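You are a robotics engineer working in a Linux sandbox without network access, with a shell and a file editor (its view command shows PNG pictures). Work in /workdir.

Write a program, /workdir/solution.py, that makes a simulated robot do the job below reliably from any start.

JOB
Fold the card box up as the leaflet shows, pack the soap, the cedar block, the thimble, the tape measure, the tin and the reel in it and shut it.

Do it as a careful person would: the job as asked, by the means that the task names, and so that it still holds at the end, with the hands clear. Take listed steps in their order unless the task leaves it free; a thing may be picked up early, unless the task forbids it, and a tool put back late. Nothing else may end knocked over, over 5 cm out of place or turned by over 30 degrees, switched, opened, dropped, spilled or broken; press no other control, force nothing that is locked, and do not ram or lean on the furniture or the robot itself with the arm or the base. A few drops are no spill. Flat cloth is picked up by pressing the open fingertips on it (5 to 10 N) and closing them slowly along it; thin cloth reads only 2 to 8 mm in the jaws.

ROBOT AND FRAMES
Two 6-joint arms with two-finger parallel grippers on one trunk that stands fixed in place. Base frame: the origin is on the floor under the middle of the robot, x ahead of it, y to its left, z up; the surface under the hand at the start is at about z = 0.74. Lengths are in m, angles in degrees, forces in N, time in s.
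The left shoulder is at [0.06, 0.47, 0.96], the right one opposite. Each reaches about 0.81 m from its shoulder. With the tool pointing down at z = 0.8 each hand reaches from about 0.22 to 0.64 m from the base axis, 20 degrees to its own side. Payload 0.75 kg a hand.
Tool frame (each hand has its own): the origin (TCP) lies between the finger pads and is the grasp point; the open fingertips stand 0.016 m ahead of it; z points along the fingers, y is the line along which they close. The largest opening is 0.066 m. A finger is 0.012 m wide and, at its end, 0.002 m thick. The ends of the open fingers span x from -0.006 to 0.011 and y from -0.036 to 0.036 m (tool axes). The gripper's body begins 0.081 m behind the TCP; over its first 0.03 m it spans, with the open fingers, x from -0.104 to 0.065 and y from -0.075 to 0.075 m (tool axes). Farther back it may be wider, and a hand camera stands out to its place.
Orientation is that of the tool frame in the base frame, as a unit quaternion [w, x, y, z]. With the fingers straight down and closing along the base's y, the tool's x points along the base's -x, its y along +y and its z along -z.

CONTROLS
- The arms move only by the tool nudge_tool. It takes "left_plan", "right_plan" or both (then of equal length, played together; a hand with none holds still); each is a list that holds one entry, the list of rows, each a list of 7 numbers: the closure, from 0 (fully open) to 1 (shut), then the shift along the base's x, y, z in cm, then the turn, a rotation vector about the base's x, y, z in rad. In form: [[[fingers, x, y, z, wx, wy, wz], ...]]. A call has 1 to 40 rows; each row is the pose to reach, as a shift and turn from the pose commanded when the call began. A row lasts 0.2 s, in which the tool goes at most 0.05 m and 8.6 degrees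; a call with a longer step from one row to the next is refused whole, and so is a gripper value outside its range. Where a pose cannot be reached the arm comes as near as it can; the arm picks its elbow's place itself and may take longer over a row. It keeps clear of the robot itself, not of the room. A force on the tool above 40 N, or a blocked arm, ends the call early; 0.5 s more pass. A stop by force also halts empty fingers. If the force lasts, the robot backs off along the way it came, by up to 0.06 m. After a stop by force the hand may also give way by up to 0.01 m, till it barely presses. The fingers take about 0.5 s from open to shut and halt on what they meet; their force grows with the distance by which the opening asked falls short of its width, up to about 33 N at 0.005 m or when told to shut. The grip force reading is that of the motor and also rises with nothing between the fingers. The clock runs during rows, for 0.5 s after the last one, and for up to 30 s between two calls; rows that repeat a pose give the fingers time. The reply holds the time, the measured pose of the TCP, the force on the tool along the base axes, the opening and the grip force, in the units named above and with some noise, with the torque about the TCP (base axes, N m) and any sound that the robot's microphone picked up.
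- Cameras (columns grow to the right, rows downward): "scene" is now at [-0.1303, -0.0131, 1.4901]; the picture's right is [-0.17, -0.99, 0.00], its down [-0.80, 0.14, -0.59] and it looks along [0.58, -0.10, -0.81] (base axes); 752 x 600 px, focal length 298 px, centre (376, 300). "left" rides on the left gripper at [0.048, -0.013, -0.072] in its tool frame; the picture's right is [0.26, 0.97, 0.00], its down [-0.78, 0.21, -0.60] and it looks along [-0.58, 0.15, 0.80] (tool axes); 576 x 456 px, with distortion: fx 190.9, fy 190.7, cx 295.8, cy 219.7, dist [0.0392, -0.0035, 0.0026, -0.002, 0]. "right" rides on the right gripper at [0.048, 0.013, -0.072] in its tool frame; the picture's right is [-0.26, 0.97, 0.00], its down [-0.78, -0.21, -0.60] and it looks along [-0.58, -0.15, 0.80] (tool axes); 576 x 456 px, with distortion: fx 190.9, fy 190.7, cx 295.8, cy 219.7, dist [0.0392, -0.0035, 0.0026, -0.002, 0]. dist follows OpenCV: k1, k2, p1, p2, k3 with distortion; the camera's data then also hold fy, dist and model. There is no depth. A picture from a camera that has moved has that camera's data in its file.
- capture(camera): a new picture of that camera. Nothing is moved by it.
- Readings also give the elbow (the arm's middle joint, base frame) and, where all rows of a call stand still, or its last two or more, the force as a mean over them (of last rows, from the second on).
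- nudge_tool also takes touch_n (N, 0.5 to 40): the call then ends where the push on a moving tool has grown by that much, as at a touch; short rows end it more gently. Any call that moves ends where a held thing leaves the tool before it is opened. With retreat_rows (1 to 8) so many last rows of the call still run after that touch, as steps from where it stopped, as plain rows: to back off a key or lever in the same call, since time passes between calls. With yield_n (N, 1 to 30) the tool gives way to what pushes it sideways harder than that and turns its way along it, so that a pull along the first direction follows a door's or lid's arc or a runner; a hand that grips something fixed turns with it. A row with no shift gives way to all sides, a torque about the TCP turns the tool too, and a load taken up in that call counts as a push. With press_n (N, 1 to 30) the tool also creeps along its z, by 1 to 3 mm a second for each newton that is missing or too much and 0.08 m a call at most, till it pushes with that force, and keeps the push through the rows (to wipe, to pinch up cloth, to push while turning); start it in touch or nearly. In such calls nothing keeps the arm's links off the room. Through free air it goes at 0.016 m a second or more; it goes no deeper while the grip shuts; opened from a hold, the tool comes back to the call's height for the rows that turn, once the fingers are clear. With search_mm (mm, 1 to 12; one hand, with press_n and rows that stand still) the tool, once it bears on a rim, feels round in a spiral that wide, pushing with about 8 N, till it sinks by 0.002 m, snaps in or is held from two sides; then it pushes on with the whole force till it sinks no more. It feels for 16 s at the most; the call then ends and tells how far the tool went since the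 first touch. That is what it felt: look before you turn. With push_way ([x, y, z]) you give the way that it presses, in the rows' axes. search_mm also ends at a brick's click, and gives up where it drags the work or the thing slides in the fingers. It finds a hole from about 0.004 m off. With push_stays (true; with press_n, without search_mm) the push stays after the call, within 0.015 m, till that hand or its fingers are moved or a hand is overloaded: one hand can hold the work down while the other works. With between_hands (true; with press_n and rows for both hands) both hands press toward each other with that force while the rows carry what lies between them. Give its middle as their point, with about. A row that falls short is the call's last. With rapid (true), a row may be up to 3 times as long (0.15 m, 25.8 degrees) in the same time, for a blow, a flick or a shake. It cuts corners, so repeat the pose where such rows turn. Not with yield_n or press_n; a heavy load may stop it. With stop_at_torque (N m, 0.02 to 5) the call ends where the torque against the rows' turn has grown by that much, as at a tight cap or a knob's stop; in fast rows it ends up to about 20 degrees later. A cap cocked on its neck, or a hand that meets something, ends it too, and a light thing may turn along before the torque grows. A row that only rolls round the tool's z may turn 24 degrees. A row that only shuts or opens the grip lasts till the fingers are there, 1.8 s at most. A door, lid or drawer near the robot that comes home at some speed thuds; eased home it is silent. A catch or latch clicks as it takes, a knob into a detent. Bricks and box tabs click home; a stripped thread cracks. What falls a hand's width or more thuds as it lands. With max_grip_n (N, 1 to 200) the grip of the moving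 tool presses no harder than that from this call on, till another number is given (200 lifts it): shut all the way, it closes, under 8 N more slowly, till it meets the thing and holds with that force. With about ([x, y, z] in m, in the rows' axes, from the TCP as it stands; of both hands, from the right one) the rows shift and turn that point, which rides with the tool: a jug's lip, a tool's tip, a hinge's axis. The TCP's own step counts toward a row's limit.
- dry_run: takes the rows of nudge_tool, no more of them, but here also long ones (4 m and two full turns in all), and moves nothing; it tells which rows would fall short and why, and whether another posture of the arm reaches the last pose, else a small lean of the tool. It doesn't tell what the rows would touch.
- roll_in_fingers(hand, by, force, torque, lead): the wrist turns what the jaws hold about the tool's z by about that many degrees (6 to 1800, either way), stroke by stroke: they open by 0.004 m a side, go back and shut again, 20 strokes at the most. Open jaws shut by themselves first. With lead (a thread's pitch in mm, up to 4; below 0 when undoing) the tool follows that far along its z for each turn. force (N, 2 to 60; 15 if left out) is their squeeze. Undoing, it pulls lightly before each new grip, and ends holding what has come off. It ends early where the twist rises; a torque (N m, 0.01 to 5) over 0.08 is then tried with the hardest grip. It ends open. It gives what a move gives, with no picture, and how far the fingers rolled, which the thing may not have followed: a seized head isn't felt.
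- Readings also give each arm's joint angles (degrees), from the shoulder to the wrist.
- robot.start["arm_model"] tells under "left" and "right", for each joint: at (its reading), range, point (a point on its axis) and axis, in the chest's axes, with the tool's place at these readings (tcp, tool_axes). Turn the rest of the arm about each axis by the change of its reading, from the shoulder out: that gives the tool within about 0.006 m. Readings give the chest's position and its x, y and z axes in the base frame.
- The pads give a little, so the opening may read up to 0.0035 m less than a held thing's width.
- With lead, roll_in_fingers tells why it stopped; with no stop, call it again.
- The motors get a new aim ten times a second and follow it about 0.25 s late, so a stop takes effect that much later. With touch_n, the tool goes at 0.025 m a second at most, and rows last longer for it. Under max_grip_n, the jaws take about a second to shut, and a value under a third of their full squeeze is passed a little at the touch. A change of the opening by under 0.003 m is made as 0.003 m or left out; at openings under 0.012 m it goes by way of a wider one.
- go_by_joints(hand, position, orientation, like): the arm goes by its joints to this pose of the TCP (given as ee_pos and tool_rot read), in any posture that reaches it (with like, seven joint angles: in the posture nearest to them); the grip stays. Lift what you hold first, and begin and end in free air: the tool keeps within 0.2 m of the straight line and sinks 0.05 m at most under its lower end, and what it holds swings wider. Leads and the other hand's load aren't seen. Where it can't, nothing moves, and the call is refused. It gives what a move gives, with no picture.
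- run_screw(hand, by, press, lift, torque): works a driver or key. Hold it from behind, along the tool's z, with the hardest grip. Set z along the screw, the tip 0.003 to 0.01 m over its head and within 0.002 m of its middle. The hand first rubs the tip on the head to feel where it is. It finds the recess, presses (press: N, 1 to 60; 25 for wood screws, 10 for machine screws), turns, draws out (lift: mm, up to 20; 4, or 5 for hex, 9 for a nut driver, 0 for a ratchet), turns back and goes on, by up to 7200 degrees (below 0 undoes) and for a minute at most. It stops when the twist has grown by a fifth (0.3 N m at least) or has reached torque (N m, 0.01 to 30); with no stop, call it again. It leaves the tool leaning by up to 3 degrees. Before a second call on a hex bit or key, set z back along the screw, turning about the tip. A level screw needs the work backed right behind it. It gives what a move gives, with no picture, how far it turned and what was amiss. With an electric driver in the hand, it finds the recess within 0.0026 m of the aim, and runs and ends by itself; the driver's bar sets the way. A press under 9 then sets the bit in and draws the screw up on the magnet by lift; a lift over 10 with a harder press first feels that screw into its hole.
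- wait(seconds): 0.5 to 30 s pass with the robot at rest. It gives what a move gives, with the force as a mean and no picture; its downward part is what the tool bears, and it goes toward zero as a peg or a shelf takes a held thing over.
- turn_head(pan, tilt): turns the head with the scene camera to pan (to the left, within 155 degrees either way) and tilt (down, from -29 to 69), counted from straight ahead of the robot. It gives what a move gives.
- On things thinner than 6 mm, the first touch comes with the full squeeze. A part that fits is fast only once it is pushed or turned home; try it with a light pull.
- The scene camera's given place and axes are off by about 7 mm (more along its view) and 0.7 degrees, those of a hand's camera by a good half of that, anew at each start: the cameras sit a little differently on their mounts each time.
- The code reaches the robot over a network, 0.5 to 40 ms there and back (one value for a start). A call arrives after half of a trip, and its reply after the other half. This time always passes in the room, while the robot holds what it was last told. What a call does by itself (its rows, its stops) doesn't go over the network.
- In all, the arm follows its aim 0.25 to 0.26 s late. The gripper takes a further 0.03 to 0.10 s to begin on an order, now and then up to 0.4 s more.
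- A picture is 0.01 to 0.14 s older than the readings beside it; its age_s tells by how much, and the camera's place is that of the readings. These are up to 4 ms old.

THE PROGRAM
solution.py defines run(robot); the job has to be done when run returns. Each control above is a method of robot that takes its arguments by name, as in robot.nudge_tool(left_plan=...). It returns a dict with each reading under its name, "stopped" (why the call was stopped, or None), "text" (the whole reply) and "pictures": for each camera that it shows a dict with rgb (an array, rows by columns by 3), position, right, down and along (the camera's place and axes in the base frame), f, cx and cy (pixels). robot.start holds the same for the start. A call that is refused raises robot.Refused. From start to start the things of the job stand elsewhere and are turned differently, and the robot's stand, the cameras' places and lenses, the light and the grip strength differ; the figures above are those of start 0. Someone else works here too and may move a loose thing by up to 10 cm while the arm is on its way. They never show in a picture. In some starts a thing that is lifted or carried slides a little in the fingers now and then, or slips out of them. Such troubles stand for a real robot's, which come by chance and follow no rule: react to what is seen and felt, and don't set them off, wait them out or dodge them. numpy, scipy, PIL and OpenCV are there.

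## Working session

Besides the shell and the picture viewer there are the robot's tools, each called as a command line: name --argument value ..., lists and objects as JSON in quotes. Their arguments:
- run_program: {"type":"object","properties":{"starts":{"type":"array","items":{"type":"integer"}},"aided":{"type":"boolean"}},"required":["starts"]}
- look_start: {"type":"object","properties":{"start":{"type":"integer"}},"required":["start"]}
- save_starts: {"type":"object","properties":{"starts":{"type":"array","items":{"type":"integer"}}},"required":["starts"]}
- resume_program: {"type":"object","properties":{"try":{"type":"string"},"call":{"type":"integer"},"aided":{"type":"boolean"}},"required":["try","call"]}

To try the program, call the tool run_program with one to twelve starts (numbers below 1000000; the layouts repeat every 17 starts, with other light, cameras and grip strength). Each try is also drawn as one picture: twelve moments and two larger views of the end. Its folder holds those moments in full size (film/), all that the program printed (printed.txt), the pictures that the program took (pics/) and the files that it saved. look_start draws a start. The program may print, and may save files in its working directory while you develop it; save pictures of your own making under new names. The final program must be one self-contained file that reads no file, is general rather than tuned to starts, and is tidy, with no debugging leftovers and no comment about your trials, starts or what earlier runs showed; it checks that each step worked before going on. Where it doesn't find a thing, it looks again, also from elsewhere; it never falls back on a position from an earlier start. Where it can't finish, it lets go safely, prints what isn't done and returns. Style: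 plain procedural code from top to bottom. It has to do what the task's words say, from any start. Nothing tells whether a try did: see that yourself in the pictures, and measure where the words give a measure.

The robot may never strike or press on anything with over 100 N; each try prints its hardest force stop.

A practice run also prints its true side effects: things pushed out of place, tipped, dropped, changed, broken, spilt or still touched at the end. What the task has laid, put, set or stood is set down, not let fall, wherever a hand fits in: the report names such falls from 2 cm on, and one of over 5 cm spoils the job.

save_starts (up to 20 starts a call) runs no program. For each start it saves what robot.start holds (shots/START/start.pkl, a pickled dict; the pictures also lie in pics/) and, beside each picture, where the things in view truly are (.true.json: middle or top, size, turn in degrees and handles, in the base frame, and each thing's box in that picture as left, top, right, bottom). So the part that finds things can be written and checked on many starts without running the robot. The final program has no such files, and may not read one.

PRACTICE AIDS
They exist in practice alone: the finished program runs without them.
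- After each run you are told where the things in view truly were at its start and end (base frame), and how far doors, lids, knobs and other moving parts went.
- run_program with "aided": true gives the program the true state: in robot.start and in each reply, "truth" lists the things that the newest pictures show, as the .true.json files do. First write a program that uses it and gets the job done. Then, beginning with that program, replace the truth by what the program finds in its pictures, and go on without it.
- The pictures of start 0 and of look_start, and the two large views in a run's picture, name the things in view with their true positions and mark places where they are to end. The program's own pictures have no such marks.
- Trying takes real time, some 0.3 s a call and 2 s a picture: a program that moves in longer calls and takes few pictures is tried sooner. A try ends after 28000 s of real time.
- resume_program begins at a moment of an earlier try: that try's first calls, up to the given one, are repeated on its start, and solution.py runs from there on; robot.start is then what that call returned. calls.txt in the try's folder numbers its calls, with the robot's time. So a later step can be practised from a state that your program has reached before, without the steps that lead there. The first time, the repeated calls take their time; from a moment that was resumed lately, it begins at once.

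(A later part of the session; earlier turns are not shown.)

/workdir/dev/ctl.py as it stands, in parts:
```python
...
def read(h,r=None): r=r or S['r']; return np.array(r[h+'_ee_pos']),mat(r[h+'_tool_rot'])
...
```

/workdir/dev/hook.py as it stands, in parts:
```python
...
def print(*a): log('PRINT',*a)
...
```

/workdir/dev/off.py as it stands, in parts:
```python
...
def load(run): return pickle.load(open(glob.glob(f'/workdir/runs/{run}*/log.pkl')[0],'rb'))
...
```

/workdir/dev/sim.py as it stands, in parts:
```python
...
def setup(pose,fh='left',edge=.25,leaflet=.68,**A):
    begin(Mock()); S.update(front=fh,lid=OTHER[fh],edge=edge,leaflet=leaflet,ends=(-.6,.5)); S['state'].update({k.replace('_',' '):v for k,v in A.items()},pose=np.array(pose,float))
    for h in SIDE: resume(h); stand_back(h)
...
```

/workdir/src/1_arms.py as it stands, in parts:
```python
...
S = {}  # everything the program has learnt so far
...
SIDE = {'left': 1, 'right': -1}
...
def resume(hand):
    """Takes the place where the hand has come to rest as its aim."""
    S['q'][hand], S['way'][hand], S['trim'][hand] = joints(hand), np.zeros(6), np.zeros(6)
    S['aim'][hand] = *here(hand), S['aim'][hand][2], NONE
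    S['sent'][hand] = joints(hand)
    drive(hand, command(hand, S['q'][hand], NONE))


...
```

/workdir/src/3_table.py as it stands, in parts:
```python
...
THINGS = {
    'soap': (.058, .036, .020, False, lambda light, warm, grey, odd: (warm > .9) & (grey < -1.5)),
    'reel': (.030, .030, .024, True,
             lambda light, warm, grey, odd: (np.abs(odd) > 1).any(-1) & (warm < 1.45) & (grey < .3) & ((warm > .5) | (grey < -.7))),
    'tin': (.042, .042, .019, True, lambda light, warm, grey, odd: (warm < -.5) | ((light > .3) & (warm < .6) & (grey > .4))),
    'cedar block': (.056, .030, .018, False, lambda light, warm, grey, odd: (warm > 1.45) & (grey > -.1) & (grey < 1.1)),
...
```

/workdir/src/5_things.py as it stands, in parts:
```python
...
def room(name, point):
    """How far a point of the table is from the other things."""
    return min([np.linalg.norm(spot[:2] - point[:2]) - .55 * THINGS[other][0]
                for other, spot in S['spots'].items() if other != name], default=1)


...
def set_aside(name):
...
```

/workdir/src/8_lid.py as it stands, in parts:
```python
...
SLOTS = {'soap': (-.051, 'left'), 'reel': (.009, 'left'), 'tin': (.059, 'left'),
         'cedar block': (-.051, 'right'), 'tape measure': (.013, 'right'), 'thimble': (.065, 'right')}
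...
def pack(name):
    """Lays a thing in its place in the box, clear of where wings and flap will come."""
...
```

```bash
cd /workdir && cat src/6_holding.py src/7_folding.py
```

```text
# ---------------------------------------------------------------- holding and shifting the box

# for each kind of crease: the hand whose camera measures it, its place along the box's y and its lean
VANTAGES = {'side': ('front', -.13, 0), 'front ear': ('front', -.13, 0), 'back ear': ('lid', .13, 0), 'front': ('front', -.17, 0),
            'back': ('lid', .17, 0), 'wing': ('lid', .17, 0), 'flap': ('front', .05, 1.1), 'lid': ('front', -.14, 1.3)}


def grip(point, fingers, across, opening, side, push=NONE, finger=1):
    """A pose from box-frame terms: a fingertip at point (or with finger 0 the middle between both),
    the other one further along across, the camera toward side."""
    fingers = unit(fingers)
    jaws = unit(across - fingers * (across @ fingers))
    x = np.cross(jaws, fingers)
    tool = frame(toward(fingers), toward(x * np.sign(x @ side)))
    return at(*(point + finger * jaws * opening / 2)), tool, closure(opening), toward(push)


def inward(hand):
    """The way from a hand's side to the middle of the box."""
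    return Y if hand == S['front'] else -Y


def watch(*creases):
    """Measures creases, with a hand's camera as near to the vantage of the first of them as the arm allows."""
    first = creases[0] if creases else 'front'
    role, y, lean = VANTAGES[first.removeprefix('near ').removeprefix('far ')]
    hand, height = S[role], clear_height()
    best = at(CREASES[first][1][0] if first.endswith('side') else 0, y, height + .04 * (height > .13))
    home, tool = np.array([.35, .3 * SIDE[hand], best[2]]), frame(lean * toward(inward(hand)) - UP, toward(-inward(hand)))
    tips = (tip for tip in np.linspace(best, home, 15) if posture(hand, [(tip, tool)], [0]) is not None)
    let_go(hand)
    jump(hand, next(tips, home), tool)
    go(hand, grip=.9)
    look([hand], creases)


def is_at(goal):
    return np.all(np.abs(S['state']['pose'] - goal) * (2 if S['troubles'] else 1) < [.007, .015, 3])


def pin(hand, x, distance, tilts, opening, press):
    """Presses the fingertips on the flat card, at this x and this far toward the hand's side."""
    def poses(tilt):
        c, s = cs(tilt)
        tool = frame(np.array([0, -SIDE[hand] * s, -c]), SIDE[hand] * Y)
        return [(at(*(x * X + (CARD + .005 * s) * UP - distance * inward(hand))), tool, closure(opening))]

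    if S['pins'].get(hand) != distance:
        let_go(hand)
        pose, = approach(hand, tilts, poses, .006, .07)
        go(hand, pose[0], push=-press * UP, step=.003)
        S['pins'][hand], S['press'] = distance, press


def let_go(hand):
    if S['clamp'] and S['clamp'][0] == hand:
        go(hand, push=NONE)
        go(hand, grip=.55, hold=2)
        S['clamp'] = None
    S['pins'].pop(hand, None)
    leave(hand, .07)


def slide(goal):
    """Slides the card under both hands' fingertips to the goal."""
    for _ in range(4):
        if is_at(goal):
            break
        for hand, distance in ((S['front'], .11), (S['lid'], .17)):
            pin(hand, 0, distance, (25, 15, 35, 45), .007, 7)
        start, paths = S['state']['pose'], {}
        for hand in SIDE:
            point = np.linalg.solve(box_frame(start), [*S['aim'][hand][0], 1])
            tips = [box_frame(start + t * (goal - start))[:3] @ point for t in np.linspace(0, 1, 7)]
            pull = 2 * unit(tips[-1] - tips[0]) - 7 * UP
            paths[hand] = [(tip, None, None, pull) for tip in tips[1:]] + [(None, None, None, -7 * UP)]
        move(paths, step=.01)
        front, lid = (here(hand)[0] - S['aim'][hand][0] for hand in (S['front'], S['lid']))
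        lag = .6 * front + .4 * lid
        S['state']['pose'] = goal + np.array([lag[0], SIDE[S['front']] * lag[1], np.degrees((lid - front)[0] / .28)])
        look(SIDE)


def hold_floor(hand, x=0):
    let_go(OTHER[hand])
    pin(hand, x, .055, (40, 30, 50, 20), .04, 18)


def braced(hand, path, **options):
    """Moves a hand while the other one, which holds the box, answers its sideways push."""
    answer = [(None, None, None, -S['press'] * UP - .7 * pose[3] * [1, 1, 0]) for pose in path]
    move({hand: path, OTHER[hand]: answer}, **options)


def wall_pose(angle, push=NONE, lift=0, opening=0):
    """The pose of the hand that clamps the near wall; lift tips the card up at the other hand's end."""
    hand, tilt = S['clamp']
    way = inward(hand)
    y, reach = (-.03, -.18) if hand == S['front'] else (.015, .3)
    axes, origin = panel('near side', {'near side': angle})
    pivot = np.array([.0965, reach, 0])
    tipped = rot(np.cross(way, UP) * 2 * lift) @ rot(3 * lift * Y)
    point = tipped @ (axes @ [.118, y, CARD / 2] + origin - pivot) + pivot
    fingers = way * cs(tilt)[1] - axes[:, 0] * cs(tilt)[0]
    return grip(point, tipped @ fingers, tipped @ axes[:, 2], opening, -way, push, 0)


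def clamp(hand):
    """Takes hold of the near wall."""
    def poses(tilt):
        S['clamp'] = hand, tilt
        return [wall_pose(max(78, S['state']['near side']), opening=.036), wall_pose(80, lift=.025), wall_pose(92)]

    if not S['clamp'] or S['clamp'][0] != hand:
        for either in SIDE:
            let_go(either)
        stand_back(OTHER[hand])
        approach(hand, (35, 30, 40, 25, 45, 20), poses, 0, .07)
        go(hand, grip=1., hold=4, max_grip_n=25)
        if not .001 < width(hand) < .006:
            raise RuntimeError('the near wall is not in the fingers')
        S['state']['near side'] = max(78, S['state']['near side'])


def press_wall(angle, press):
    S['press'], S['state']['near side'] = press, angle
    move({S['clamp'][0]: [wall_pose(angle, -press * UP)]}, step=.004, turn=3)


def tow(x, y, turn):
    """Takes the box by its near wall to this pose, or as near as the table's edge lets it, and presses it down."""
    hand, goal = S['front'], np.array([max(x, S['edge'] + .11), y, turn])
    clamp(hand)
    for _ in range(3):
        start, path = S['state']['pose'], []
        for t in np.linspace(0, 1, 7):
            S['state']['pose'] = start + t * (goal - start)
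            path.append(wall_pose(90, .5 * UP))
        S['state']['pose'] = start
        move({hand: path}, step=.012)
        settle(hand)
        S['state']['pose'] = goal
        look([hand])
        if is_at(goal):
            break
    press_wall(90, 12)


def present(options, poses, straight):
    """Tows the box to where the lid hand can follow a path, and takes that hand to the path's start."""
    def workable(pose):
        actual, S['state']['pose'] = S['state']['pose'], pose
        able = (posture(S['front'], [wall_pose(90)], S['q'][S['front']][3:4]) is not None
                and any(reachable(S['lid'], options, poses, straight)))
        S['state']['pose'] = actual
        return able

    clamp(S['front'])
    goals = (np.array([max(x, S['edge'] + .11), y, turn]) for x in (.42, .39, .45) for y in (.015, -.03, .06)
             for turn in (-20, -26, -13, -6, 2, -32, 9))
    goals = (goal for goal in goals if workable(goal + [.003, 0, 1.5]) and workable(goal - [.003, 0, 1.5]))
    while not workable(S['state']['pose']):
        goal = next(goals, None)
        if goal is None:
            raise RuntimeError('the lid is out of reach wherever the box stands')
        tow(*goal)
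    press_wall(90, 12)
    return approach(S['lid'], options, poses, 0, straight)


# ---------------------------------------------------------------- folding: sides, ears and front

def pinching(hand, end, tilt, roll, opening, inset, height, press):
    """A pose astride a side: the inner fingertip on the floor, inset from the flat side's edge, the outer one at that edge."""
    (c, s), (upright, lean), out, way = cs(roll), cs(tilt), ENDS[end] * X, inward(hand)
    point = out * (.145 - inset) - .066 * way + (height + .005 * lean) * UP
    return grip(point, (out * s - UP * c) * upright + way * lean, out * c + UP * s, opening, way, -press * UP)


def inset_of(hand, end):
    """How far a hand's inner fingertip is from the edge of the flat side."""
    return (at(*(.145 * ENDS[end] * X)) - here(hand)[0]) @ toward(ENDS[end] * X) + width(hand) / 2


def straddle(hand, end, tilts, roll):
    """Sets a hand astride a side, so that it can go on to this roll, and presses the floor down; returns its tilt."""
    def poses(tilt):
        return [pinching(hand, end, tilt, *terms)
                for terms in ((-5, OPEN, .06, .006, 3), (-5, OPEN, .065, .006, 2), (roll, .056, .06, .003, 0))]

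    tilt = choose(hand, tilts, poses)[0]
    move({hand: approach(hand, [tilt], poses, .008)[:2]}, step=.002)
    move({hand: [pinching(hand, end, tilt, -2, OPEN, inset_of(hand, end), .003, 4)]}, step=.002, turn=2)
    bear_down(hand, 19)
    return tilt


def crack(end):
    """Starts a side's fold.  The front hand pinches its bare edge against a finger on the floor and lifts it a little,
    so that the lid hand gets a deeper hold of the same kind, with which it bends the side up."""
    first, second = S['front'], S['lid']

    def pinch(hand, rolls):
        go(hand, grip=1., max_grip_n=11)
        status(hand, 'closed')
        poses = (pinching(hand, end, tilts[hand], roll, width(hand) - .006 * (roll / 26)**2, inset_of(hand, end), .003, 19)
                 for roll in rolls)
        return [(tip, tool, 1., push) for tip, tool, _, push in poses]

    for hand in SIDE:
        let_go(hand)
    stand_back(second)
    tilts = {first: straddle(first, end, (6, 9, 12, 15, 3), 10), second: straddle(second, end, (15, 18, 12, 21, 25), 26)}
    move({first: pinch(first, (0, 2, 4, 6, 7.5, 7.5)), second: [()] * 5 + [(None, None, 1.)]}, max_grip_n=11)
    status(first, 'pinched')
    path = pinch(second, range(2, 27, 3))
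    go(first, grip=.05, push=-4 * UP)
    move({second: path})
    call('wait', seconds=3)
    status(second, 'raised')
    S['state'][end + ' side'] = 18 * (width(second) > .035)
    go(second, grip=.05, push=NONE)
    for hand in (second, first):
        leave(hand, .07)


def sweep(end):
    """Gets a fingertip under a side and folds it well past upright."""
    hand, out, name, peak = S['front'], ENDS[end] * X, end + ' side', 134
    start = max(0, S['state'][name] - 18)

    def under(tilt, angle, radius, push):
        (c, s), (upright, lean) = cs(np.interp(angle, [40, 90], [-18, 0])), cs(tilt)
        point = out * (.0965 + radius * cs(angle)[0]) - .04 * Y + UP * (radius * cs(angle)[1] + .005 * lean + .0005)
        return grip(point, (out * s - UP * c) * upright + Y * lean, -out * c - UP * s, .03, -Y, push)

    def pushing(tilt, angle):
        (c, s), shove = cs(angle), np.interp(angle, [0, 25, 60], [4, 4, 0])
        push = np.interp(angle, [0, 15, 45], [.8, 2.5, 4.1]) * (UP * c - out * s) - shove * out
        return under(tilt, angle, np.interp(angle, [15, 50], [.0445, .0415]), push)

    def poses(tilt):
        return [under(tilt, start, .0545, NONE)] + [pushing(tilt, angle) for angle in np.linspace(start, peak, 30)]

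    tilt = choose(hand, range(0, 50, 5), poses)[0]
    path = approach(hand, [tilt], poses, .006)
    braced(hand, path[:2], step=.003)
    braced(hand, path[2:])
    S['state'][name] = peak - 8
    look(SIDE)
    tip, tool, opening, push = pushing(tilt, peak)
    braced(hand, [(tip, tool, opening, push)])
    finger = here(hand)[0] - at(*(.0815 * out))
    lag = peak - np.degrees(np.arctan2(finger[2] - .005 * cs(tilt)[1], finger @ toward(out)))
    status(hand, 'lag %.0f' % lag)
    braced(hand, [(tip, tool, opening, push * np.clip(1 + lag / 16, 1, 2))])
    call('wait', seconds=14)
    status(hand, 'peak')
    braced(hand, [under(tilt, peak - 20, .0415, -out), under(tilt, peak / 2, .0445, NONE)])
    S['state'][name] = 78


def fold_side(end):
    name = end + ' side'
    slide([max(.452, S['edge'] + .16) if end == 'near' else max(.352, S['edge'] + .04), .035, 0])
    if S['state'][name] < 9:
        crack(end)
    if S['state'][name] >= 9:
        hold_floor(S['lid'], .01 * ENDS[end])
        sweep(end)
        watch(name)


def fold_ear(name):
    """Pushes an ear round, low on its face, while the other hand holds the floor."""
    side, (x, y), (_, v) = CREASES[name]
    hand, s, peak = S['front' if v < 0 else 'lid'], np.sign(x), 140

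    def poses(tilt):
        def pose(angle, push):
            axes, origin = panel(name, {name: angle, side: np.interp(angle, [70, peak], [S['state'][side], 92])})
            fingers = -Y * v * cs(tilt)[1] - UP * cs(tilt)[0] - .14 * s * X
            return grip(axes @ [s * .113, y + v * .04, -.002] + origin, fingers, -s * X, .04, Y * v, axes[:, 2] * push)

        start = S['state'][name]
        return ([pose(start - 25, 0)] + [pose(a, 1.5) for a in np.linspace(start, peak, 20)]
                + [pose(a, 0) for a in np.linspace(peak - 15, peak - 70, 4)])

    slide([.413, .02, 0])
    hold_floor(OTHER[hand])
    path = approach(hand, (30, 35, 40, 25, 45, 50, 55, 20, 15), poses, .006, .06)
    move({hand: path[:-4]})
    call('wait', seconds=12)
    move({hand: path[-4:]})
    S['state'][name] = 86
    watch(name, side)


def slanted(y, z, slope, opening, push=NONE):
    """A pose of the front hand with its lower finger at this place of the box's middle plane."""
    c, s = cs(slope)
    return grip(np.array([0, y, z]), Y * c - UP * s, Y * s + UP * c, opening, X, push)


def fold_front():
    """The lid hand tips the card up, so that the front hand can take the front wall by its faces and raise it."""
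    hand, holder = S['front'], S['lid']

    def raised(angle):
        slope, (c, s) = np.interp(angle, [0, 40, 92], [45, 55, 92]), cs(angle)
        return slanted(-.0815 - .048 * c - .01 * cs(slope)[0], .0015 + .048 * s + .01 * cs(slope)[1], slope, 0, 5 * (s * Y + c * UP))

    if not S['clamp']:
        slide([max(.415, S['edge'] + .11), .02, 0])
    clamp(holder)
    rest = S['state']['near side']
    approach(hand, [45], lambda slope: [slanted(-.23, .003, slope, .06), raised(40), raised(92)], .002)
    move({holder: [wall_pose(rest, UP, .025)]}, step=.004)
    move({hand: [slanted(-.165, .003, 45, .06)]}, step=.008)
    move({holder: [wall_pose(rest, -4 * UP)]}, step=.004)
    press_wall(92, 10)
    braced(hand, [slanted(-.16, .002, 45, .03, 2 * Y - UP), slanted(-.138, .003, 45, .02, 3 * Y - UP)], step=.004)
    braced(hand, [slanted(-.14, .007, 45, 0, Y)], hold=4, max_grip_n=20)
    status(hand, 'front gripped')
    if width(hand) < .001:
        raise RuntimeError('the front wall is not in the fingers')
    braced(hand, [raised(angle) for angle in range(4, 93, 4)])
    call('wait', seconds=10)
    braced(hand, [raised(80), raised(70)])
    go(hand, grip=.5, push=NONE, hold=3)
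    leave(hand, .07)
    S['state'].update(front=51, inner=5)
    watch('front', 'inner')


def roll_wall():
    """Folds the inner wall over the ears with the upper finger while the lower one backs the front wall."""
    hand, upright, rolled = S['front'], S['state']['front'], S['state']['top'] + S['state']['inner']

    def poses(lean):
        def pose(front, turn, push, gap=0):
            top = min(turn, np.interp(turn, [95, 180], [90, 72]))
            axes, origin = panel('inner', {'front': front, 'top': top, 'inner': turn - top})
            point = axes @ [0, -.1365 - np.interp(turn, [95, 180], [.033, .031]), -gap] + origin
            c, s = cs(np.interp(turn, [25, 90, 155], [lean, 60, 90]))
            opening, push = .06, axes[:, 2] * push
            if front == 90 and turn > 92:
                opening, push = max(.004, (point[1] + .083) / s), 4 * Y + (push[2] + 3 * axes[2, 1]) * UP
            return grip(point, Y * c - UP * s, -Y * s - UP * c, opening, X, push)

        return ([pose(upright, rolled, 0, .018)] + [pose(a, rolled, 2) for a in np.linspace(upright, 89, 5)]
                + [pose(90, a, 6.5) for a in np.linspace(rolled, 180, 30)])

    clamp(S['lid'])
    press_wall(92, 10)
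    path = approach(hand, (40, 46), poses, 0, .04)
    S['state'].update(front=52, top=37, inner=60)
    braced(hand, path, step=.006, max_grip_n=25)
    latched = {**dict.fromkeys(('front', 'near side', 'far side', 'near front ear', 'far front ear'), 89.5), 'top': 80, 'inner': 99}
    if seat_tabs():
        S['state'].update(latched)
    go(hand, grip=.3, push=NONE, hold=3)
    leave(hand, .07)
    watch('front', 'inner')
    if S['state']['front'] > 80:
        S['state'].update(latched)


def seat_tabs():
    """The jaws sit astride front and inner wall.  Tilted back they lift the tabs over the floor,
    tilted forward and loosened they draw them down into their slots."""
    hand, S['clicks'] = S['front'], 0

    def tilt(angle, press=0, grip=1., height=None, **options):
        (c, s), tip = cs(angle), here(hand)[0]
        tip[2] = TABLE + height if height else tip[2]
        go(hand, tip, frame(toward(-UP * c - Y * s), toward(X)), grip, -press * UP, turn=3, step=.004, **options)
        status(hand, 'tilt %d' % angle)

    def grip_anew(angle):
        tilt(angle, grip=closure(width(hand) + .006), hold=1)
        tilt(angle, grip=None, height=.027)
        go(hand, grip=1., hold=4, max_grip_n=200)

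    go(hand, grip=1., hold=4, max_grip_n=200)
    for press in (15, 16, 18, 22, 26, 30):
        if not .006 < width(hand) < .026:
            break
        tilt(-13, -2, hold=3)
        if width(hand) < .0125:
            tilt(7, press, hold=2)
            for squeeze in (18, 12, 8):
                if not S['clicks']:
                    go(hand, hold=2, max_grip_n=squeeze)
                    status(hand, 'squeeze %d' % squeeze)
        if S['clicks']:
            return True
        grip_anew(3)
    return False
```

```bash
cd /workdir && cat dev/mk.sh dev/fin.sh dev/hook.py dev/e.py dev/rs.py dev/l.sh dev/m_all.py dev/m3.py; cat dev/stop.py; cat src/3_table.py
```

```text
#!/bin/bash
# mk.sh [st.py] [more dev files] : (state) + sources + hook + given dev files -> solution.py
cd /workdir/dev; pre=; if [ "$1" = st.py ]; then pre=st.py; shift; fi; cat ../src/[1-9]_*.py $pre hook.py "$@" > ../solution.py; python3 -m py_compile ../solution.py
#!/bin/bash
# the final program: the sources without the status lines
cd /workdir; cat src/[1-9]_*.py | grep -v '^ *status(' > solution.py; python3 -m py_compile solution.py; wc -l solution.py


# ================= DEV HOOK (not part of the final program)
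import pickle, os, time, traceback, base64
D={'n':0,'T':{},'f':open('log.txt','w'),'marks':{}}
os.makedirs('dv',exist_ok=True); np.set_printoptions(precision=3,suppress=True,linewidth=200)
def log(*a): D['f'].write('%d %.0fs '%(D['n'],S['reply'].get('clock',0))+' '.join(str(x) for x in a)+'\n'); D['f'].flush()
_call=call
def call(name,**k):
    try: r=_call(name,**k)
    except RuntimeError as e: D['n']+=1; log('REFUSED',str(e)[:200]); raise
    D['n']+=1
    for t in r.get('truth') or []: D['T'][t['name']]=dict(t,n=D['n'])
    for l in r['text'].split('\n'):
        if l.split(':')[0].split('_')[0] not in('clock','left','right','chest position','chest axes','head pan, tilt','taken','truth','stops so far','stops') and 'allow a turn' not in l and 'stops so far' not in l: log('   !',l[:420 if 'reach' in l else 130])
    if name=='capture':
        pickle.dump(dict(cam=k['camera'],n=D['n'],pic=r['pictures'][k['camera']],r={a:b for a,b in S['reply'].items() if a not in('pictures','text','truth')},truth=r.get('truth'),
          S={a:b for a,b in S.items() if a not in('robot','reply')}),open('dv/%04d.pkl'%D['n'],'wb'))
    return r
TN={'front':'front wall','top':'wall top','inner':'inner wall','back':'back wall','lid':'lid','flap':'lid flap'}
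def tname(n):
    if n in TN: return 'card box '+TN[n]
    near='right' if S['front']=='left' else 'left'
    return 'card box '+n.replace('near',near).replace('far',OTHER[near]).replace('wing','lid wing')
def short(n): return n.replace(' front ear','FE').replace(' back ear','BE').replace('near','n').replace('far','f').replace(' side','S').replace(' wing','W')
def report(tag,since,names=None):
    st=S['state']; o=[]; b=D['T'].get('card box')
    for n in CREASES:
        t=D['T'].get(tname(n)); t=t['now'] if t and t['n']>since else None
        if names is not None and n in names or (t is not None and abs(t-st[n])>5) or (names is None and st[n]): o.append('%s %.0f'%(short(n),st[n])+('?' if t is None else '(%.0f)'%t))
    e=''
    if b and b['n']>since:
        m=SIDE[S['front']]; tr=np.array([b['centre'][0],m*b['centre'][1],m*((b['yaw']+(0 if m>0 else 180))%360-180)]); e='err %.0f %.0f %.1f'%tuple((st['pose']-tr)*[1000,1000,1])+(' tilt %d'%b['tilt'] if b['tilt'] else '')
    log(tag,'%.3f %.3f %.1f'%tuple(st['pose']),e,'|',' '.join(o))
if 'look' in globals():
    _look=look
    def look(*a,**k):
        n=D['n']; r=-1
        try: r=_look(*a,**k); return r
        finally: report('look %s %.2f'%(''.join(c[0] for c in a[0]),r),n,list(a[1]) if len(a)>1 else [])
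_locate=locate
def locate(name,view,near=None,**k):
    r=_locate(name,view,near,**k); t=D['T'].get(name)
    if r is None or view['name']!='scene' or (t and np.linalg.norm(r[:2]-t['centre'][:2])>.007):
        log('locate',name,view['name'],r,'' if r is None or not t else 'err %s %s'%(np.round(1000*(r[:2]-t['centre'][:2]),1),'' if THINGS[name][3] else round((r[2]-t['yaw']+90)%180-90)),'' if not t else t['centre'] if r is None else '', 'TILT' if t and t['tilt']>5 else '')
    return r
_choose=choose
def choose(hand,options,poses,*a,**k):
    r=_choose(hand,options,poses,*a,**k); log('   chose',poses.__qualname__.split('.')[0],r[0]); return r
def status(h,tag=''):
    B=box_frame(S['state']['pose'])[:3,:3]; p=here(h)[0]
    log('  ',tag,h[0],'tip',np.round(1000*B.T@(p-at(0,0,0)),1),'err',np.round(1000*B.T@(p-S['aim'][h][0]),1),'F',np.round(B.T@S['reply'][h+'_force']),'w',width(h),'f',S['reply'][h+'_finger_force'])
def mark(name):
    D['marks'][name]=pickle.dumps(({k:v for k,v in S.items() if k not in('robot','reply')},D['n'])); pickle.dump(D['marks'],open('marks.pkl','wb')); log('MARK',name)
def restore(robot):
    s,D['n']=pickle.loads(base64.b64decode(STATE)); S.update(s); S.update(robot=robot,reply=robot.start)
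def print(*a): log('PRINT',*a)
_achieve=achieve
def achieve(step,*a,**k):
    D['i']=D.get('i',0)+1
    if D['i']<=S.get('i',0): return
    try: _achieve(step,*a,**k)
    except Exception: log(traceback.format_exc()[-300:]); raise
    S['i']=D['i']; mark(' '.join([step.__name__,*a]))
    if ' '.join([step.__name__,*a])==globals().get('STOP'): raise RuntimeError('STOP')
if 'STATE' in globals():
    _begin=begin
    def begin(robot): _begin(robot); restore(robot)
_status=status
def status(h,tag=''):
    if D['T'] and tag in('near','steered','entered','lifted'):
        n=D['n']; call('capture',camera='scene'); call('capture',camera=S['front']); tag+=' '+' '.join('%s %.1f'%(short(k),D['T'][tname(k)]['now']) for k in('top','back','lid','flap','near wing','far wing') if D['T'].get(tname(k),{'n':0})['n']>n)+' box %.4f %.4f'%tuple(D['T']['card box']['centre'][:2])
    if D['T'] and tag in('raised','pinched'):
        n=D['n']; call('capture',camera='scene'); call('capture',camera=S['front']); tag+=' '+' '.join('%s %.1f'%(short(k),D['T'][tname(k)]['now']) for k in('near side','far side') if D['T'].get(tname(k),{'n':0})['n']>n)
    if tag[:7] in('steered','entered'): _status(S['lid'],'backer')
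    _status(h,tag)
import sys,glob,pickle,base64
run=glob.glob(f'/workdir/runs/{sys.argv[1]}*')[0]; M=pickle.load(open(run+'/marks.pkl','rb')); b=M[sys.argv[2]]
open('/workdir/dev/st.py','w').write('STATE=%r\n'%base64.b64encode(b)); print(run.split('/')[-1],pickle.loads(b)[1],list(M))
#!/bin/bash
# l.sh N [grep -v pattern]: logs of the last N runs
for d in $(ls -d /workdir/runs/* | tail -${1:-1}); do echo "== $(basename $d)"; grep -vE "${2:-^$}" $d/log.txt | cut -c1-190; done
exec(open('/workdir/dev/sim.py').read())
import collections,traceback
rng=np.random.default_rng(int(sys.argv[1])); C=collections.Counter(); _choose=choose; picks=collections.defaultdict(collections.Counter)
def choose(h,o,p,*a):
    r=_choose(h,o,p,*a)
    if len(o)>1: picks[p.__qualname__.split('.')[0]+' '+cur][r[0]]+=1
    return r
def look(c,e=()):
    if 'shut_lid' in [f.name for f in traceback.extract_stack()]: return
    S['state'].update({k:{'back':44 if S['state']['flap']<40 else 26,'lid':14}.get(k,S['state'][k])+rng.normal()*4 for k in e})
    if traceback.extract_stack()[-2].name in('slide','tow'): S['state']['pose']=S['state']['pose']+rng.uniform(-1,1,3)*[.0069,.012,2.9]
_w=width
def width(h):
    N=[f.name for f in traceback.extract_stack()]
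    return .064 if 'crack' in N else .009 if N[-2]=='roll_wall' else sys._getframe(1).f_locals.get('span',THINGS[NAME][1]) if N[-2] in('pick','put') else _w(h)
def seat_tabs(): return True
def locate(name,view,near=None): return near
_pick=pick
def pick(name,*a):
    global NAME; NAME=name; return _pick(name,*a)
_tow=tow
def tow(*g): picks['tow '+cur][tuple(np.round(g,2).tolist())]+=1; _tow(*g)
LAY=pickle.load(open('/workdir/dev/lay.pkl','rb'))
for st,(pose,front,edge,leaf) in LAY.items():
    setup(pose,front,edge,leaf); t0=time.time()
    T=json.load(open(glob.glob(f'/workdir/shots/{st}/pics/*scene.true.json')[0])); T=T if isinstance(T,list) else T.get('things',T)
    S['spots']={t['name']:np.array([*t['centre'][:2],t['yaw']]) for t in T if t['name'] in THINGS}; S['ends']=(-.58,.52)
    for k in SIDE: S['state'][k]=rng.normal(size=6)*np.radians([.6,.3,.3,2.5,2,3])
    for h in SIDE: resume(h)
    try:
        cur='clear'; n=0
        for name,(x,y,_) in list(S['spots'].items()):
            if abs(y)<.365 and x<max(.67,edge+.38): set_aside(name); n+=1
        for e in ENDS: cur=e; fold_side(e)
        for k in('near back ear','far back ear','near front ear','far front ear'): cur=k; fold_ear(k)
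        cur='front'; fold_front(); cur='roll'; roll_wall(); cur='lid'; raise_lid()
        for e in ENDS: cur=e; bend_wing(e+' wing'); squeeze_wing(e+' wing')
        cur='flap'; bend_flap(); cur='tow'; tow(.40,0,0); let_go(S['front']); overview(); m=0
        for k in SLOTS:
            cur=k
            if not pack(k):
                m+=1
                if not pack(k): raise RuntimeError('not packed')
        cur='shut'; overview(); shut_lid()
        print(st,'ok %.0f s %d calls'%(S['robot'].t,S['robot'].calls),n,m,'cpu %.0f'%(time.time()-t0))
    except RuntimeError as e: print(st,cur,e,[f.name for f in traceback.extract_tb(e.__traceback__)[1:]],S['state']['pose'],edge,leaf)
for k,v in picks.items(): print(k,dict(v))
exec(open('/workdir/dev/sim.py').read())
def why(hand, poses, twist):
    path=[np.array([0,0,0,twist,0,0])]
    for i,(tip,tool,*_) in enumerate(poses):
        q=inverse(hand,tip,tool,path[-1])
        if q is None: return 'reach@%d'%i
        q,(x,y,z)=q-S['state'][hand],(tip+BODY@tool.T).T
        for j in range(6):
            if q[j]<LIMITS[j,0]+.07 or q[j]>LIMITS[j,1]-.07: return 'lim%d@%d'%(j,i)
        if abs(q[4])<.22: return 'sing@%d'%i
        if len(path)>1 and (np.abs(q-path[-1]).max()>2 or q[4]*path[-1][4]<0): return 'flip@%d'%i
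        if q[2]<.38: return 'straight@%d'%i
        if z.min()<TABLE+.004: return 'table@%d'%i
        if np.any((x<.195)&(z<.85)): return 'platform@%d(%.3f)'%(i,x[z<.85].min())
        if np.any((x>S['leaflet']+.2*(z-TABLE)-.005)&(np.abs(y)<.25)): return 'leaflet@%d'%i
        path.append(q)
    return 'ok'
if __name__=='__main__':
  LAY=pickle.load(open('/workdir/dev/lay.pkl','rb'))
  for st,(pose,front,edge,leaf) in LAY.items(): print(st,np.round(pose,3),front,round(edge,3),round(leaf,3))
  for end,x,edge in (('near',.448,.2),('near',.48,.32),('far',.352,.2),('far',.37,.32)):
    setup([x,.06,0],'left',edge,edge+.42); lifter='right'; out=ENDS[end]*X
    for tilt in (20,30,35,42,50):
        path=([under_side(lifter, end, tilt, 0, radius, push) for radius, push in ((.0555, -UP), (.0445, -4 * out))]
                + [pushing_side(lifter, end, tilt, angle) for angle in range(3, 64, 4)]
                + [under_side(lifter, end, tilt, 20, .06, NONE)])
        P=way_up(lifter,path[0],.05)[::-1]+path+way_up(lifter,path[-1],.04)[:1]
        print(end,x,tilt,[why(lifter,P,t) for t in (0,np.pi)])
STOP='fold_side far'
# ---------------------------------------------------------------- the table and what stands on it

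# length, width, height, whether round, and the test for its colours
THINGS = {
    'soap': (.058, .036, .020, False, lambda light, warm, grey, odd: (warm > .9) & (grey < -1.5)),
    'reel': (.030, .030, .024, True,
             lambda light, warm, grey, odd: (np.abs(odd) > 1).any(-1) & (warm < 1.45) & (grey < .3) & ((warm > .5) | (grey < -.7))),
    'tin': (.042, .042, .019, True, lambda light, warm, grey, odd: (warm < -.5) | ((light > .3) & (warm < .6) & (grey > .4))),
    'cedar block': (.056, .030, .018, False, lambda light, warm, grey, odd: (warm > 1.45) & (grey > -.1) & (grey < 1.1)),
    'tape measure': (.046, .046, .017, True, lambda light, warm, grey, odd: (warm > 1.6) & (grey > 1.3)),
    'thimble': (.019, .019, .023, True, lambda light, warm, grey, odd: (odd[..., 0] > .7) & (grey > -.3))}
SCENE_SLACK = [.015, .01, .02, .012, .012, .012]


def top_view(view, x_range, y_range, height, step):
    """The picture as seen from above at this height: the grid's points and the image on it."""
    x, y = np.meshgrid(np.arange(*x_range, step), np.arange(*y_range, step), indexing='ij')
    points = np.dstack([x, y, np.full_like(x, TABLE + height)])
    return points, sample(view['image'], project(view, points, *camera(view, S['state'])))


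def disc(radius):
    return cv2.getStructuringElement(cv2.MORPH_ELLIPSE, (2 * int(radius) + 1,) * 2)


def largest(mask):
    count, labels, stats, _ = cv2.connectedComponentsWithStats(mask.astype(np.uint8))
    if count < 2:
        raise RuntimeError('nothing of the expected colour is in the picture')
    return labels == 1 + stats[1:, cv2.CC_STAT_AREA].argmax()


def survey(view):
    """Finds the table's edges and the leaflet; returns the points of the table that card covers."""
    points, image = top_view(view, (.18, .85), (-.75, .75), 0, .003)
    table = cv2.morphologyEx(is_table(image).astype(np.uint8), cv2.MORPH_OPEN, disc(2)) > 0
    x, y = points[:, 0, 0], points[0, :, 1]
    S['edge'] = x[table[:, np.abs(y) < .45].mean(1) > .2].min()
    across = y[table[(x > S['edge']) & (x < S['edge'] + .3)].mean(0) > .3]
    S['ends'] = across.min(), across.max()
    white = (image[..., 0] > np.median(image[table, 0]) + .4) & (image[..., 2] > .4) & (np.abs(points[..., 1]) < .4)
    leaflet = points[largest(cv2.morphologyEx(white.astype(np.uint8), cv2.MORPH_CLOSE, disc(1)))]
    S['leaflet'] = leaflet[:, 0].min()
    S['leaflet outline'] = cv2.convexHull(leaflet[:, :2].astype(np.float32))[:, 0]
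    card = is_card(image) & (points[..., 0] > S['edge'] + .01) & (np.abs(points[..., 1]) < .4)
    return points[largest(cv2.morphologyEx(card.astype(np.uint8), cv2.MORPH_OPEN, disc(2)))][:, :2]


def find_blank(view):
    """Finds the flat blank, and by the side on which its lid lies gives each hand its part."""
    covered = survey(view)
    axis = np.linalg.eigh(np.cov(covered.T))[1][:, 1]
    found = []
    for hand, m in SIDE.items():
        S['front'] = hand
        lid_way = axis * -np.sign(m * axis[1])
        middle = covered.mean(0) - .06 * lid_way
        S['state'] = {**unfitted(), 'pose': np.array([middle[0], m * middle[1], np.degrees(np.arcsin(lid_way[0]))])}
        refine([view], {'pose': [.03, .03, 8], 'scene mount': SCENE_SLACK}, (12, 8, 5, 3))
        found.append((agreement([view], S['state']), hand, S['state']))
    _, S['front'], S['state'] = max(found, key=lambda f: f[0])
    S['lid'] = OTHER[S['front']]
    return matched([view]) > .8


def outside_of(outline, points):
    """How far each point lies outside a convex outline (counter-clockwise)."""
    sides = unit(np.roll(outline, -1, 0) - outline)
    normals = np.column_stack([sides[:, 1], -sides[:, 0]])
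    return (points[..., :2] @ normals.T - (normals * outline).sum(1)).max(-1)


def locate(name, view, near=None):
    """Where the picture shows a thing, near a place or anywhere on the table: (x, y, turn) or None."""
    length, breadth, height, _, colours = THINGS[name]
    level = height / 2
    if name == 'thimble':  # it mirrors the table, so only its dome stands out
        length, breadth, height, level = .014, .014, .005, .020
    step = .002 if view['name'] == 'scene' else .001
    window = ((.18, .85), (-.75, .75)) if near is None else near[:2, None] + [-.15, .15]
    points, image = top_view(view, *window, level, step)
    origin = camera(view, S['state'])[0]
    levels = np.clip(image * [40, 30, 30] + [0, 100, 128], 0, 255).astype(np.uint8)
    usual = (cv2.medianBlur(levels, 2 * int(.026 / step) + 1) - np.array([0, 100, 128])) / [40, 30, 30]
    odd = (image - usual) / [.13, .3, .35]
    mask = colours(image[..., 0] - np.median(image[..., 0][is_table(image)]), image[..., 1], image[..., 2], odd)
    rays = points[::2, ::2] - origin
    box = (cast(placements(S['state']), origin, rays.reshape(-1, 3))[0] >= 0).reshape(rays.shape[:2])
    box = cv2.dilate(cv2.resize(box.astype(np.uint8), mask.shape[::-1], interpolation=0), disc(.004 / step))
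    ground = origin + (points - origin) * (TABLE - origin[2]) / (TABLE + level - origin[2])
    mask &= ((points[..., 0] > S['edge']) & (points[..., 1] > S['ends'][0]) & (points[..., 1] < S['ends'][1])
             & (outside_of(S['leaflet outline'], ground) > .004) & (box == 0))
    for other, spot in S['spots'].items():
        if name == 'thimble' and other != name:
            mask &= np.linalg.norm(points[..., :2] - spot[:2], axis=-1) > .5 * THINGS[other][1] + .008
    core, inner, ring = (disc(r / step) for r in (.55 * breadth, .5 * length + .009, .5 * length + .018))
    ring -= np.pad(inner, (len(ring) - len(inner)) // 2)
    clutter = 1.3 * mask + (.5 if name == 'thimble' else .25) * (2 - is_table(usual) - is_table(image))
    score = (cv2.filter2D(mask.astype(np.float32), -1, core / core.sum())
             - cv2.filter2D(clutter.astype(np.float32), -1, ring / ring.sum()))
    middle = points[np.unravel_index(score.argmax(), score.shape)]
    if score.max() < .2:
        return None
    distance = np.linalg.norm(points - middle, axis=-1)
    labels = cv2.connectedComponents((mask & (distance < .6 * length + .014)).astype(np.uint8))[1]
    blob = np.isin(labels, labels[mask & (distance < .55 * breadth)])
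    moments = cv2.moments(cv2.convexHull(points[blob][:, :2].astype(np.float32)))
    slant = height * (middle - origin)[:2] / (origin[2] - middle[2])
    if not (.12 if name == 'thimble' else .3) < moments['m00'] / (breadth * (length + np.linalg.norm(slant))) < 1.7:
        return None
    spread = np.array([[moments['mu20'], moments['mu11']], [moments['mu11'], moments['mu02']]]) / moments['m00']
    long_way = np.linalg.eigh(spread - np.outer(slant, slant) / 12)[1][:, 1]
    return np.array([moments['m10'] / moments['m00'], moments['m01'] / moments['m00'],
                     np.degrees(np.arctan2(long_way[1], long_way[0]))])
```

```bash
cd /workdir && cat dev/sim.py; for s in 6 7; do python3 dev/m_all.py $s | grep -v ' ok ' | cut -c1-260; done
```

```text
# a robot without physics that moves as told: for reach checks and syntax
exec(open('/workdir/dev/off.py').read())
class Mock:
    class Refused(Exception): pass
    def __init__(s):
        s.q={h:np.radians([45,8,85,0,88,45.]) for h in SIDE}; s.g={h:0. for h in SIDE}; s.t=0; s.calls=0; s.w=.002; s.start=s.reply()
    def reply(s):
        r=dict(clock=s.t,text='',stopped=None); s.calls+=1
        for h in SIDE:
            p,R=chain(h,s.q[h])[:2]; x,y,z,w=Rotation.from_matrix(R).as_quat()
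            r.update({h+'_ee_pos':p,h+'_tool_rot':[w,x,y,z],h+'_joint angles':np.degrees(np.insert(s.q[h],2,0)),h+'_force':[0,0,0],h+'_grip_width':max(s.w or 0,.066*(1-s.g[h]))})
        return r
    def go_by_joints(s,hand,position,orientation,like): s.q[hand]=np.radians(np.delete(like,2)); s.t+=2.5; return s.reply()
    def nudge_tool(s,**k):
        for h in SIDE:
            if h+'_plan' in k:
                p,R=chain(h,s.q[h])[:2]; last=np.zeros(7); n=len(k[h+'_plan'][0])
                for w in np.array(k[h+'_plan'][0]):
                    if np.linalg.norm(w[1:4]-last[1:4])>5 or np.linalg.norm(rotvec(rot(w[4:])@rot(last[4:]).T))>.15: raise s.Refused('row too long %s'%(w-last))
                    last=w; Q=rot(w[4:])@R; s.q[h]=inverse(h,p+w[1:4]/100+Q@TIP,Q,s.q[h]); s.g[h]=w[0]
                    if s.q[h] is None: raise s.Refused('beyond reach')
        s.t+=.5+.2*n; return s.reply()
    def wait(s,seconds): s.t+=seconds; return s.reply()
def settle(*a,**k): pass
def take(c): return None
def look(c,e=()): return 1
def status(*a): pass
def log(*a): pass
def mark(*a): pass
def setup(pose,fh='left',edge=.25,leaflet=.68,**A):
    begin(Mock()); S.update(front=fh,lid=OTHER[fh],edge=edge,leaflet=leaflet,ends=(-.6,.5)); S['state'].update({k.replace('_',' '):v for k,v in A.items()},pose=np.array(pose,float))
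    for h in SIDE: resume(h); stand_back(h)
def here(h): return S['aim'][h][:2] if S['aim'][h][0] is not None else (lambda p,R:(p+R@TIP,R))(*chain(h,joints(h))[:2])
3 soap not packed [] [ 0.405  0.01  -1.726] 0.25200000000000006 0.6540000000000004
pin near {25: 34, 40: 17}
straddle near {6: 17, 15: 17}
sweep near {0: 17}
pin far {25: 34, 40: 17}
straddle far {6: 17, 15: 17}
sweep far {25: 9, 30: 3, 20: 3, 40: 1, 15: 1}
pin near back ear {25: 34, 40: 17}
fold_ear near back ear {30: 14, 35: 3}
fold_ear far back ear {30: 17}
pin near front ear {40: 17}
fold_ear near front ear {30: 15, 35: 2}
fold_ear far front ear {30: 17}
clamp front {40: 13, 25: 2, 35: 2}
roll_wall roll {40: 17}
tow lid {(0.41, 0.08, 0.0): 17}
clamp lid {35: 14, 40: 3}
raise_lid lid {45: 17}
bend_wing near {(10, 5): 8, (20, 15): 4, (10, 15): 4, (0, 5): 1}
tow near {(0.42, 0.02, -20.0): 10, (0.42, 0.02, -6.0): 1, (0.43, 0.02, -20.0): 1}
squeeze_wing near {28: 9, 31: 4, 35: 3, 25: 1}
bend_wing far {(10, 15): 9, (10, 5): 5, (0, 5): 2, (0, 15): 1}
squeeze_wing far {28: 17}
bend_flap flap {(10, 20): 5, (30, 20): 10, (20, 20): 2}
tow tow {(0.4, 0.0, 0.0): 17}
clamp tow {35: 17}
lower_lid shut {45: 16, (20, 1): 16}
tow far {(0.42, 0.02, -20.0): 5, (0.42, 0.02, -26.0): 1}
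pin front {25: 6}
tow flap {(0.42, 0.02, -13.0): 1}
3 front a joint of the right arm is at its end ['fold_front', 'move', 'command'] [0.41  0.011 0.734] 0.25200000000000006 0.6540000000000004
pin near {25: 34, 40: 17}
straddle near {6: 17, 15: 17}
sweep near {0: 17}
pin far {25: 34, 40: 17}
straddle far {6: 17, 15: 17}
sweep far {25: 6, 20: 6, 30: 2, 35: 3}
pin near back ear {25: 34, 40: 17}
fold_ear near back ear {30: 11, 35: 6}
fold_ear far back ear {30: 17}
pin near front ear {40: 17}
fold_ear near front ear {30: 17}
fold_ear far front ear {30: 17}
clamp front {40: 14, 25: 3}
roll_wall roll {40: 16}
tow lid {(0.41, 0.08, 0.0): 16}
clamp lid {35: 16}
raise_lid lid {45: 16}
tow near {(0.42, 0.02, -20.0): 7, (0.42, 0.02, -6.0): 1}
bend_wing near {(20, 15): 2, (10, 15): 6, (10, 5): 6, (0, 5): 2}
squeeze_wing near {28: 8, 35: 3, 31: 3, 22: 2}
bend_wing far {(10, 5): 4, (10, 15): 11, (0, 15): 1}
squeeze_wing far {28: 16}
bend_flap flap {(20, 20): 6, (30, 20): 4, (10, 20): 6}
tow tow {(0.4, 0.0, 0.0): 16}
clamp tow {35: 16}
lower_lid shut {45: 16, (20, 1): 16}
tow far {(0.42, 0.02, -20.0): 8, (0.43, 0.02, -20.0): 1}
pin front {25: 6}
```

```bash
cd /workdir && cat > dev/m5.py <<'EOF'
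exec(open('/workdir/dev/m3.py').read().split("if __name__")[0])
import collections
LAY=pickle.load(open('/workdir/dev/lay.pkl','rb'))
rng=np.random.default_rng(int(sys.argv[1]))
def locate(name,view,near=None): return near
_w=width
def width(h):
    f=sys._getframe(1)
    return f.f_locals.get('span',THINGS[NAME][1]) if f.f_code.co_name in('pick','put') else _w(h)
_pick=pick
def pick(name,*a):
    global NAME; NAME=name; return _pick(name,*a)
bad=0; asides=0; N=0
for rep in range(int(sys.argv[2])):
  for st,(pose,front,edge,leaf) in LAY.items():
    setup(pose,front,edge,leaf)
    T=json.load(open(glob.glob(f'/workdir/shots/{st}/pics/*scene.true.json')[0])); T=T if isinstance(T,list) else T.get('things',T)
    S['spots']={t['name']:np.array([*t['centre'][:2],t['yaw']]) for t in T if t['name'] in THINGS}; S['ends']=(-.58,.52)
    if len(sys.argv)>3:
        k=list(THINGS)[rng.integers(6)]; a=rng.uniform(0,6.3); p=S['spots'][k]+[*(rng.uniform(.04,.1)*np.array([np.cos(a),np.sin(a)])),rng.uniform(-30,30)]
        if p[0]>edge+.03 and -.55<p[1]<.49 and room(k,p)>.04 and not (p[0]>leaf-.03 and abs(p[1])<.13): S['spots'][k]=p
    for k in SIDE: S['state'][k]=rng.normal(size=6)*np.radians([.6,.3,.3,2.5,2,3])
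    for h in SIDE: resume(h)
    try:
        for name,(x,y,_) in list(S['spots'].items()):
            cur=name
            if abs(y)<.365 and x<max(.67,edge+.38): set_aside(name)
        S['state'].update({k:89.5 for k in ('front','near side','far side','near front ear','far front ear','near back ear','far back ear')},top=80,inner=99,back=26,lid=14,flap=60)
        S['state'].update({'near wing':97,'far wing':97}); S['state']['pose']=np.array([max(.40,edge+.11),0,0])+rng.uniform(-1,1,3)*[.0069,.012,2.9]
        for k in SLOTS:
            cur=k; N+=1; p0=S['spots'][k].copy()
            if not pack(k):
                asides+=1; p1=S['spots'][k].copy()
                if not pack(k): raise RuntimeError('not packed from %s %s'%(p0,p1))
    except RuntimeError as e: bad+=1; print(st,front,cur,e,S['spots'].get(cur),S['state']['pose'],round(edge,3),round(leaf,3))
print('bad',bad,'asides',asides,'of',N)
EOF
time python3 dev/m5.py 1 4; python3 - <<'EOF'
import pickle,numpy as np,json,glob
LAY=pickle.load(open('/workdir/dev/lay.pkl','rb'))
for st,(pose,front,edge,leaf) in LAY.items():
    T=json.load(open(glob.glob(f'/workdir/shots/{st}/pics/*scene.true.json')[0])); T=T if isinstance(T,list) else T.get('things',T)
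    print(st,front[0],'%.2f %.2f'%(edge,leaf),' '.join('%s(%.2f,%.2f)'%(t['name'][:4],*t['centre'][:2]) for t in T if t['name'] in ('soap','reel','tin','cedar block','tape measure','thimble')))
EOF
```

```text
bad 0 asides 11 of 408
0 l 0.24 0.64 soap(0.53,0.33) ceda(0.47,-0.37) thim(0.72,-0.42) tape(0.52,-0.26) tin(0.45,0.26) reel(0.57,0.26)
1 l 0.25 0.67 soap(0.49,0.22) ceda(0.42,-0.49) thim(0.30,-0.31) tape(0.54,-0.48) tin(0.65,0.12) reel(0.34,0.23)
2 l 0.23 0.68 soap(0.31,0.28) ceda(0.54,-0.47) thim(0.64,-0.10) tape(0.34,-0.44) tin(0.42,0.29) reel(0.48,0.30)
3 l 0.25 0.65 soap(0.33,0.25) ceda(0.47,-0.36) thim(0.67,-0.25) tape(0.30,-0.33) tin(0.58,0.31) reel(0.50,0.27)
4 l 0.24 0.68 soap(0.32,0.27) ceda(0.61,-0.36) thim(0.28,-0.29) tape(0.32,-0.37) tin(0.63,0.26) reel(0.52,0.27)
5 l 0.23 0.63 soap(0.50,0.24) ceda(0.27,-0.31) thim(0.37,-0.46) tape(0.60,-0.38) tin(0.52,0.33) reel(0.25,0.34)
6 r 0.28 0.67 soap(0.43,0.32) ceda(0.62,-0.49) thim(0.49,-0.32) tape(0.70,-0.36) tin(0.39,0.41) reel(0.34,0.31)
7 l 0.25 0.68 soap(0.57,0.32) ceda(0.40,-0.36) thim(0.61,-0.43) tape(0.28,-0.29) tin(0.46,0.27) reel(0.38,0.35)
8 l 0.28 0.71 soap(0.41,0.37) ceda(0.58,-0.46) thim(0.53,-0.42) tape(0.62,-0.27) tin(0.34,0.28) reel(0.52,0.27)
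9 l 0.32 0.73 soap(0.47,0.28) ceda(0.65,-0.23) thim(0.51,-0.42) tape(0.60,-0.39) tin(0.65,0.23) reel(0.55,0.23)
10 l 0.24 0.66 soap(0.29,0.29) ceda(0.33,-0.47) thim(0.62,-0.39) tape(0.55,-0.45) tin(0.43,0.29) reel(0.64,0.37)
11 r 0.27 0.72 soap(0.57,0.42) ceda(0.35,-0.34) thim(0.63,-0.06) tape(0.63,-0.29) tin(0.74,0.34) reel(0.53,0.33)
12 l 0.29 0.72 soap(0.36,0.34) ceda(0.57,-0.32) thim(0.62,-0.19) tape(0.49,-0.32) tin(0.34,0.42) reel(0.63,0.41)
13 l 0.24 0.70 soap(0.51,0.41) ceda(0.36,-0.33) thim(0.53,-0.26) tape(0.70,-0.30) tin(0.29,0.39) reel(0.64,0.09)
14 l 0.23 0.61 soap(0.44,0.38) ceda(0.31,-0.43) thim(0.35,-0.34) tape(0.45,-0.45) tin(0.59,0.35) reel(0.38,0.33)
15 l 0.21 0.61 soap(0.34,0.28) ceda(0.55,-0.34) thim(0.47,-0.43) tape(0.31,-0.45) tin(0.46,0.41) reel(0.53,0.25)
16 l 0.22 0.63 soap(0.24,0.25) ceda(0.33,-0.38) thim(0.47,-0.28) tape(0.49,-0.34) tin(0.56,0.28) reel(0.31,0.43)
real	0m47.696s
user	0m47.822s
sys	0m0.048s
```

```bash
cd /workdir && (python3 dev/m5.py 2 12 > /tmp/a.txt & python3 dev/m5.py 3 12 d > /tmp/b.txt; wait); cat /tmp/a.txt /tmp/b.txt | cut -c1-220
```

```text
3 left soap not packed from [0.332 0.4   0.   ] [0.332 0.4   0.   ] [0.332 0.4   0.   ] [ 0.404 -0.002 -1.762] 0.252 0.654
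3 left soap not packed from [0.332 0.4   0.   ] [0.332 0.4   0.   ] [0.332 0.4   0.   ] [ 0.405  0.003 -2.021] 0.252 0.654
3 left soap not packed from [0.332 0.4   0.   ] [0.332 0.4   0.   ] [0.332 0.4   0.   ] [ 0.406 -0.003 -0.961] 0.252 0.654
9 left soap not packed from [0.464 0.4   0.   ] [0.464 0.4   0.   ] [0.464 0.4   0.   ] [ 0.428 -0.008 -2.792] 0.324 0.729
bad 4 asides 41 of 1204
3 left soap not packed from [0.332 0.4   0.   ] [0.332 0.4   0.   ] [0.332 0.4   0.   ] [ 0.403 -0.009 -1.33 ] 0.252 0.654
11 right thimble the thimble is out of reach [  0.668  -0.074 -42.879] [0.438 0.029 3.927] 0.273 0.717
15 left soap not packed from [0.335 0.4   0.   ] [0.335 0.4   0.   ] [0.335 0.4   0.   ] [ 0.405 -0.001 -1.275] 0.21 0.606
9 left soap not packed from [0.464 0.4   0.   ] [0.464 0.4   0.   ] [0.464 0.4   0.   ] [ 0.432  0.002 -1.088] 0.324 0.729
2 left soap not packed from [0.305 0.4   0.   ] [0.305 0.4   0.   ] [0.305 0.4   0.   ] [ 0.401  0.001 -2.359] 0.234 0.675
3 left thimble the thimble is out of reach [ 0.745 -0.266 26.562] [ 0.396 -0.011 -2.032] 0.252 0.654
2 left soap not packed from [0.305 0.4   0.   ] [0.305 0.4   0.   ] [0.305 0.4   0.   ] [ 0.399 -0.003 -2.743] 0.234 0.675
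3 left soap not packed from [0.332 0.4   0.   ] [0.332 0.4   0.   ] [0.332 0.4   0.   ] [ 0.402  0.003 -2.026] 0.252 0.654
bad 8 asides 37 of 1188
```

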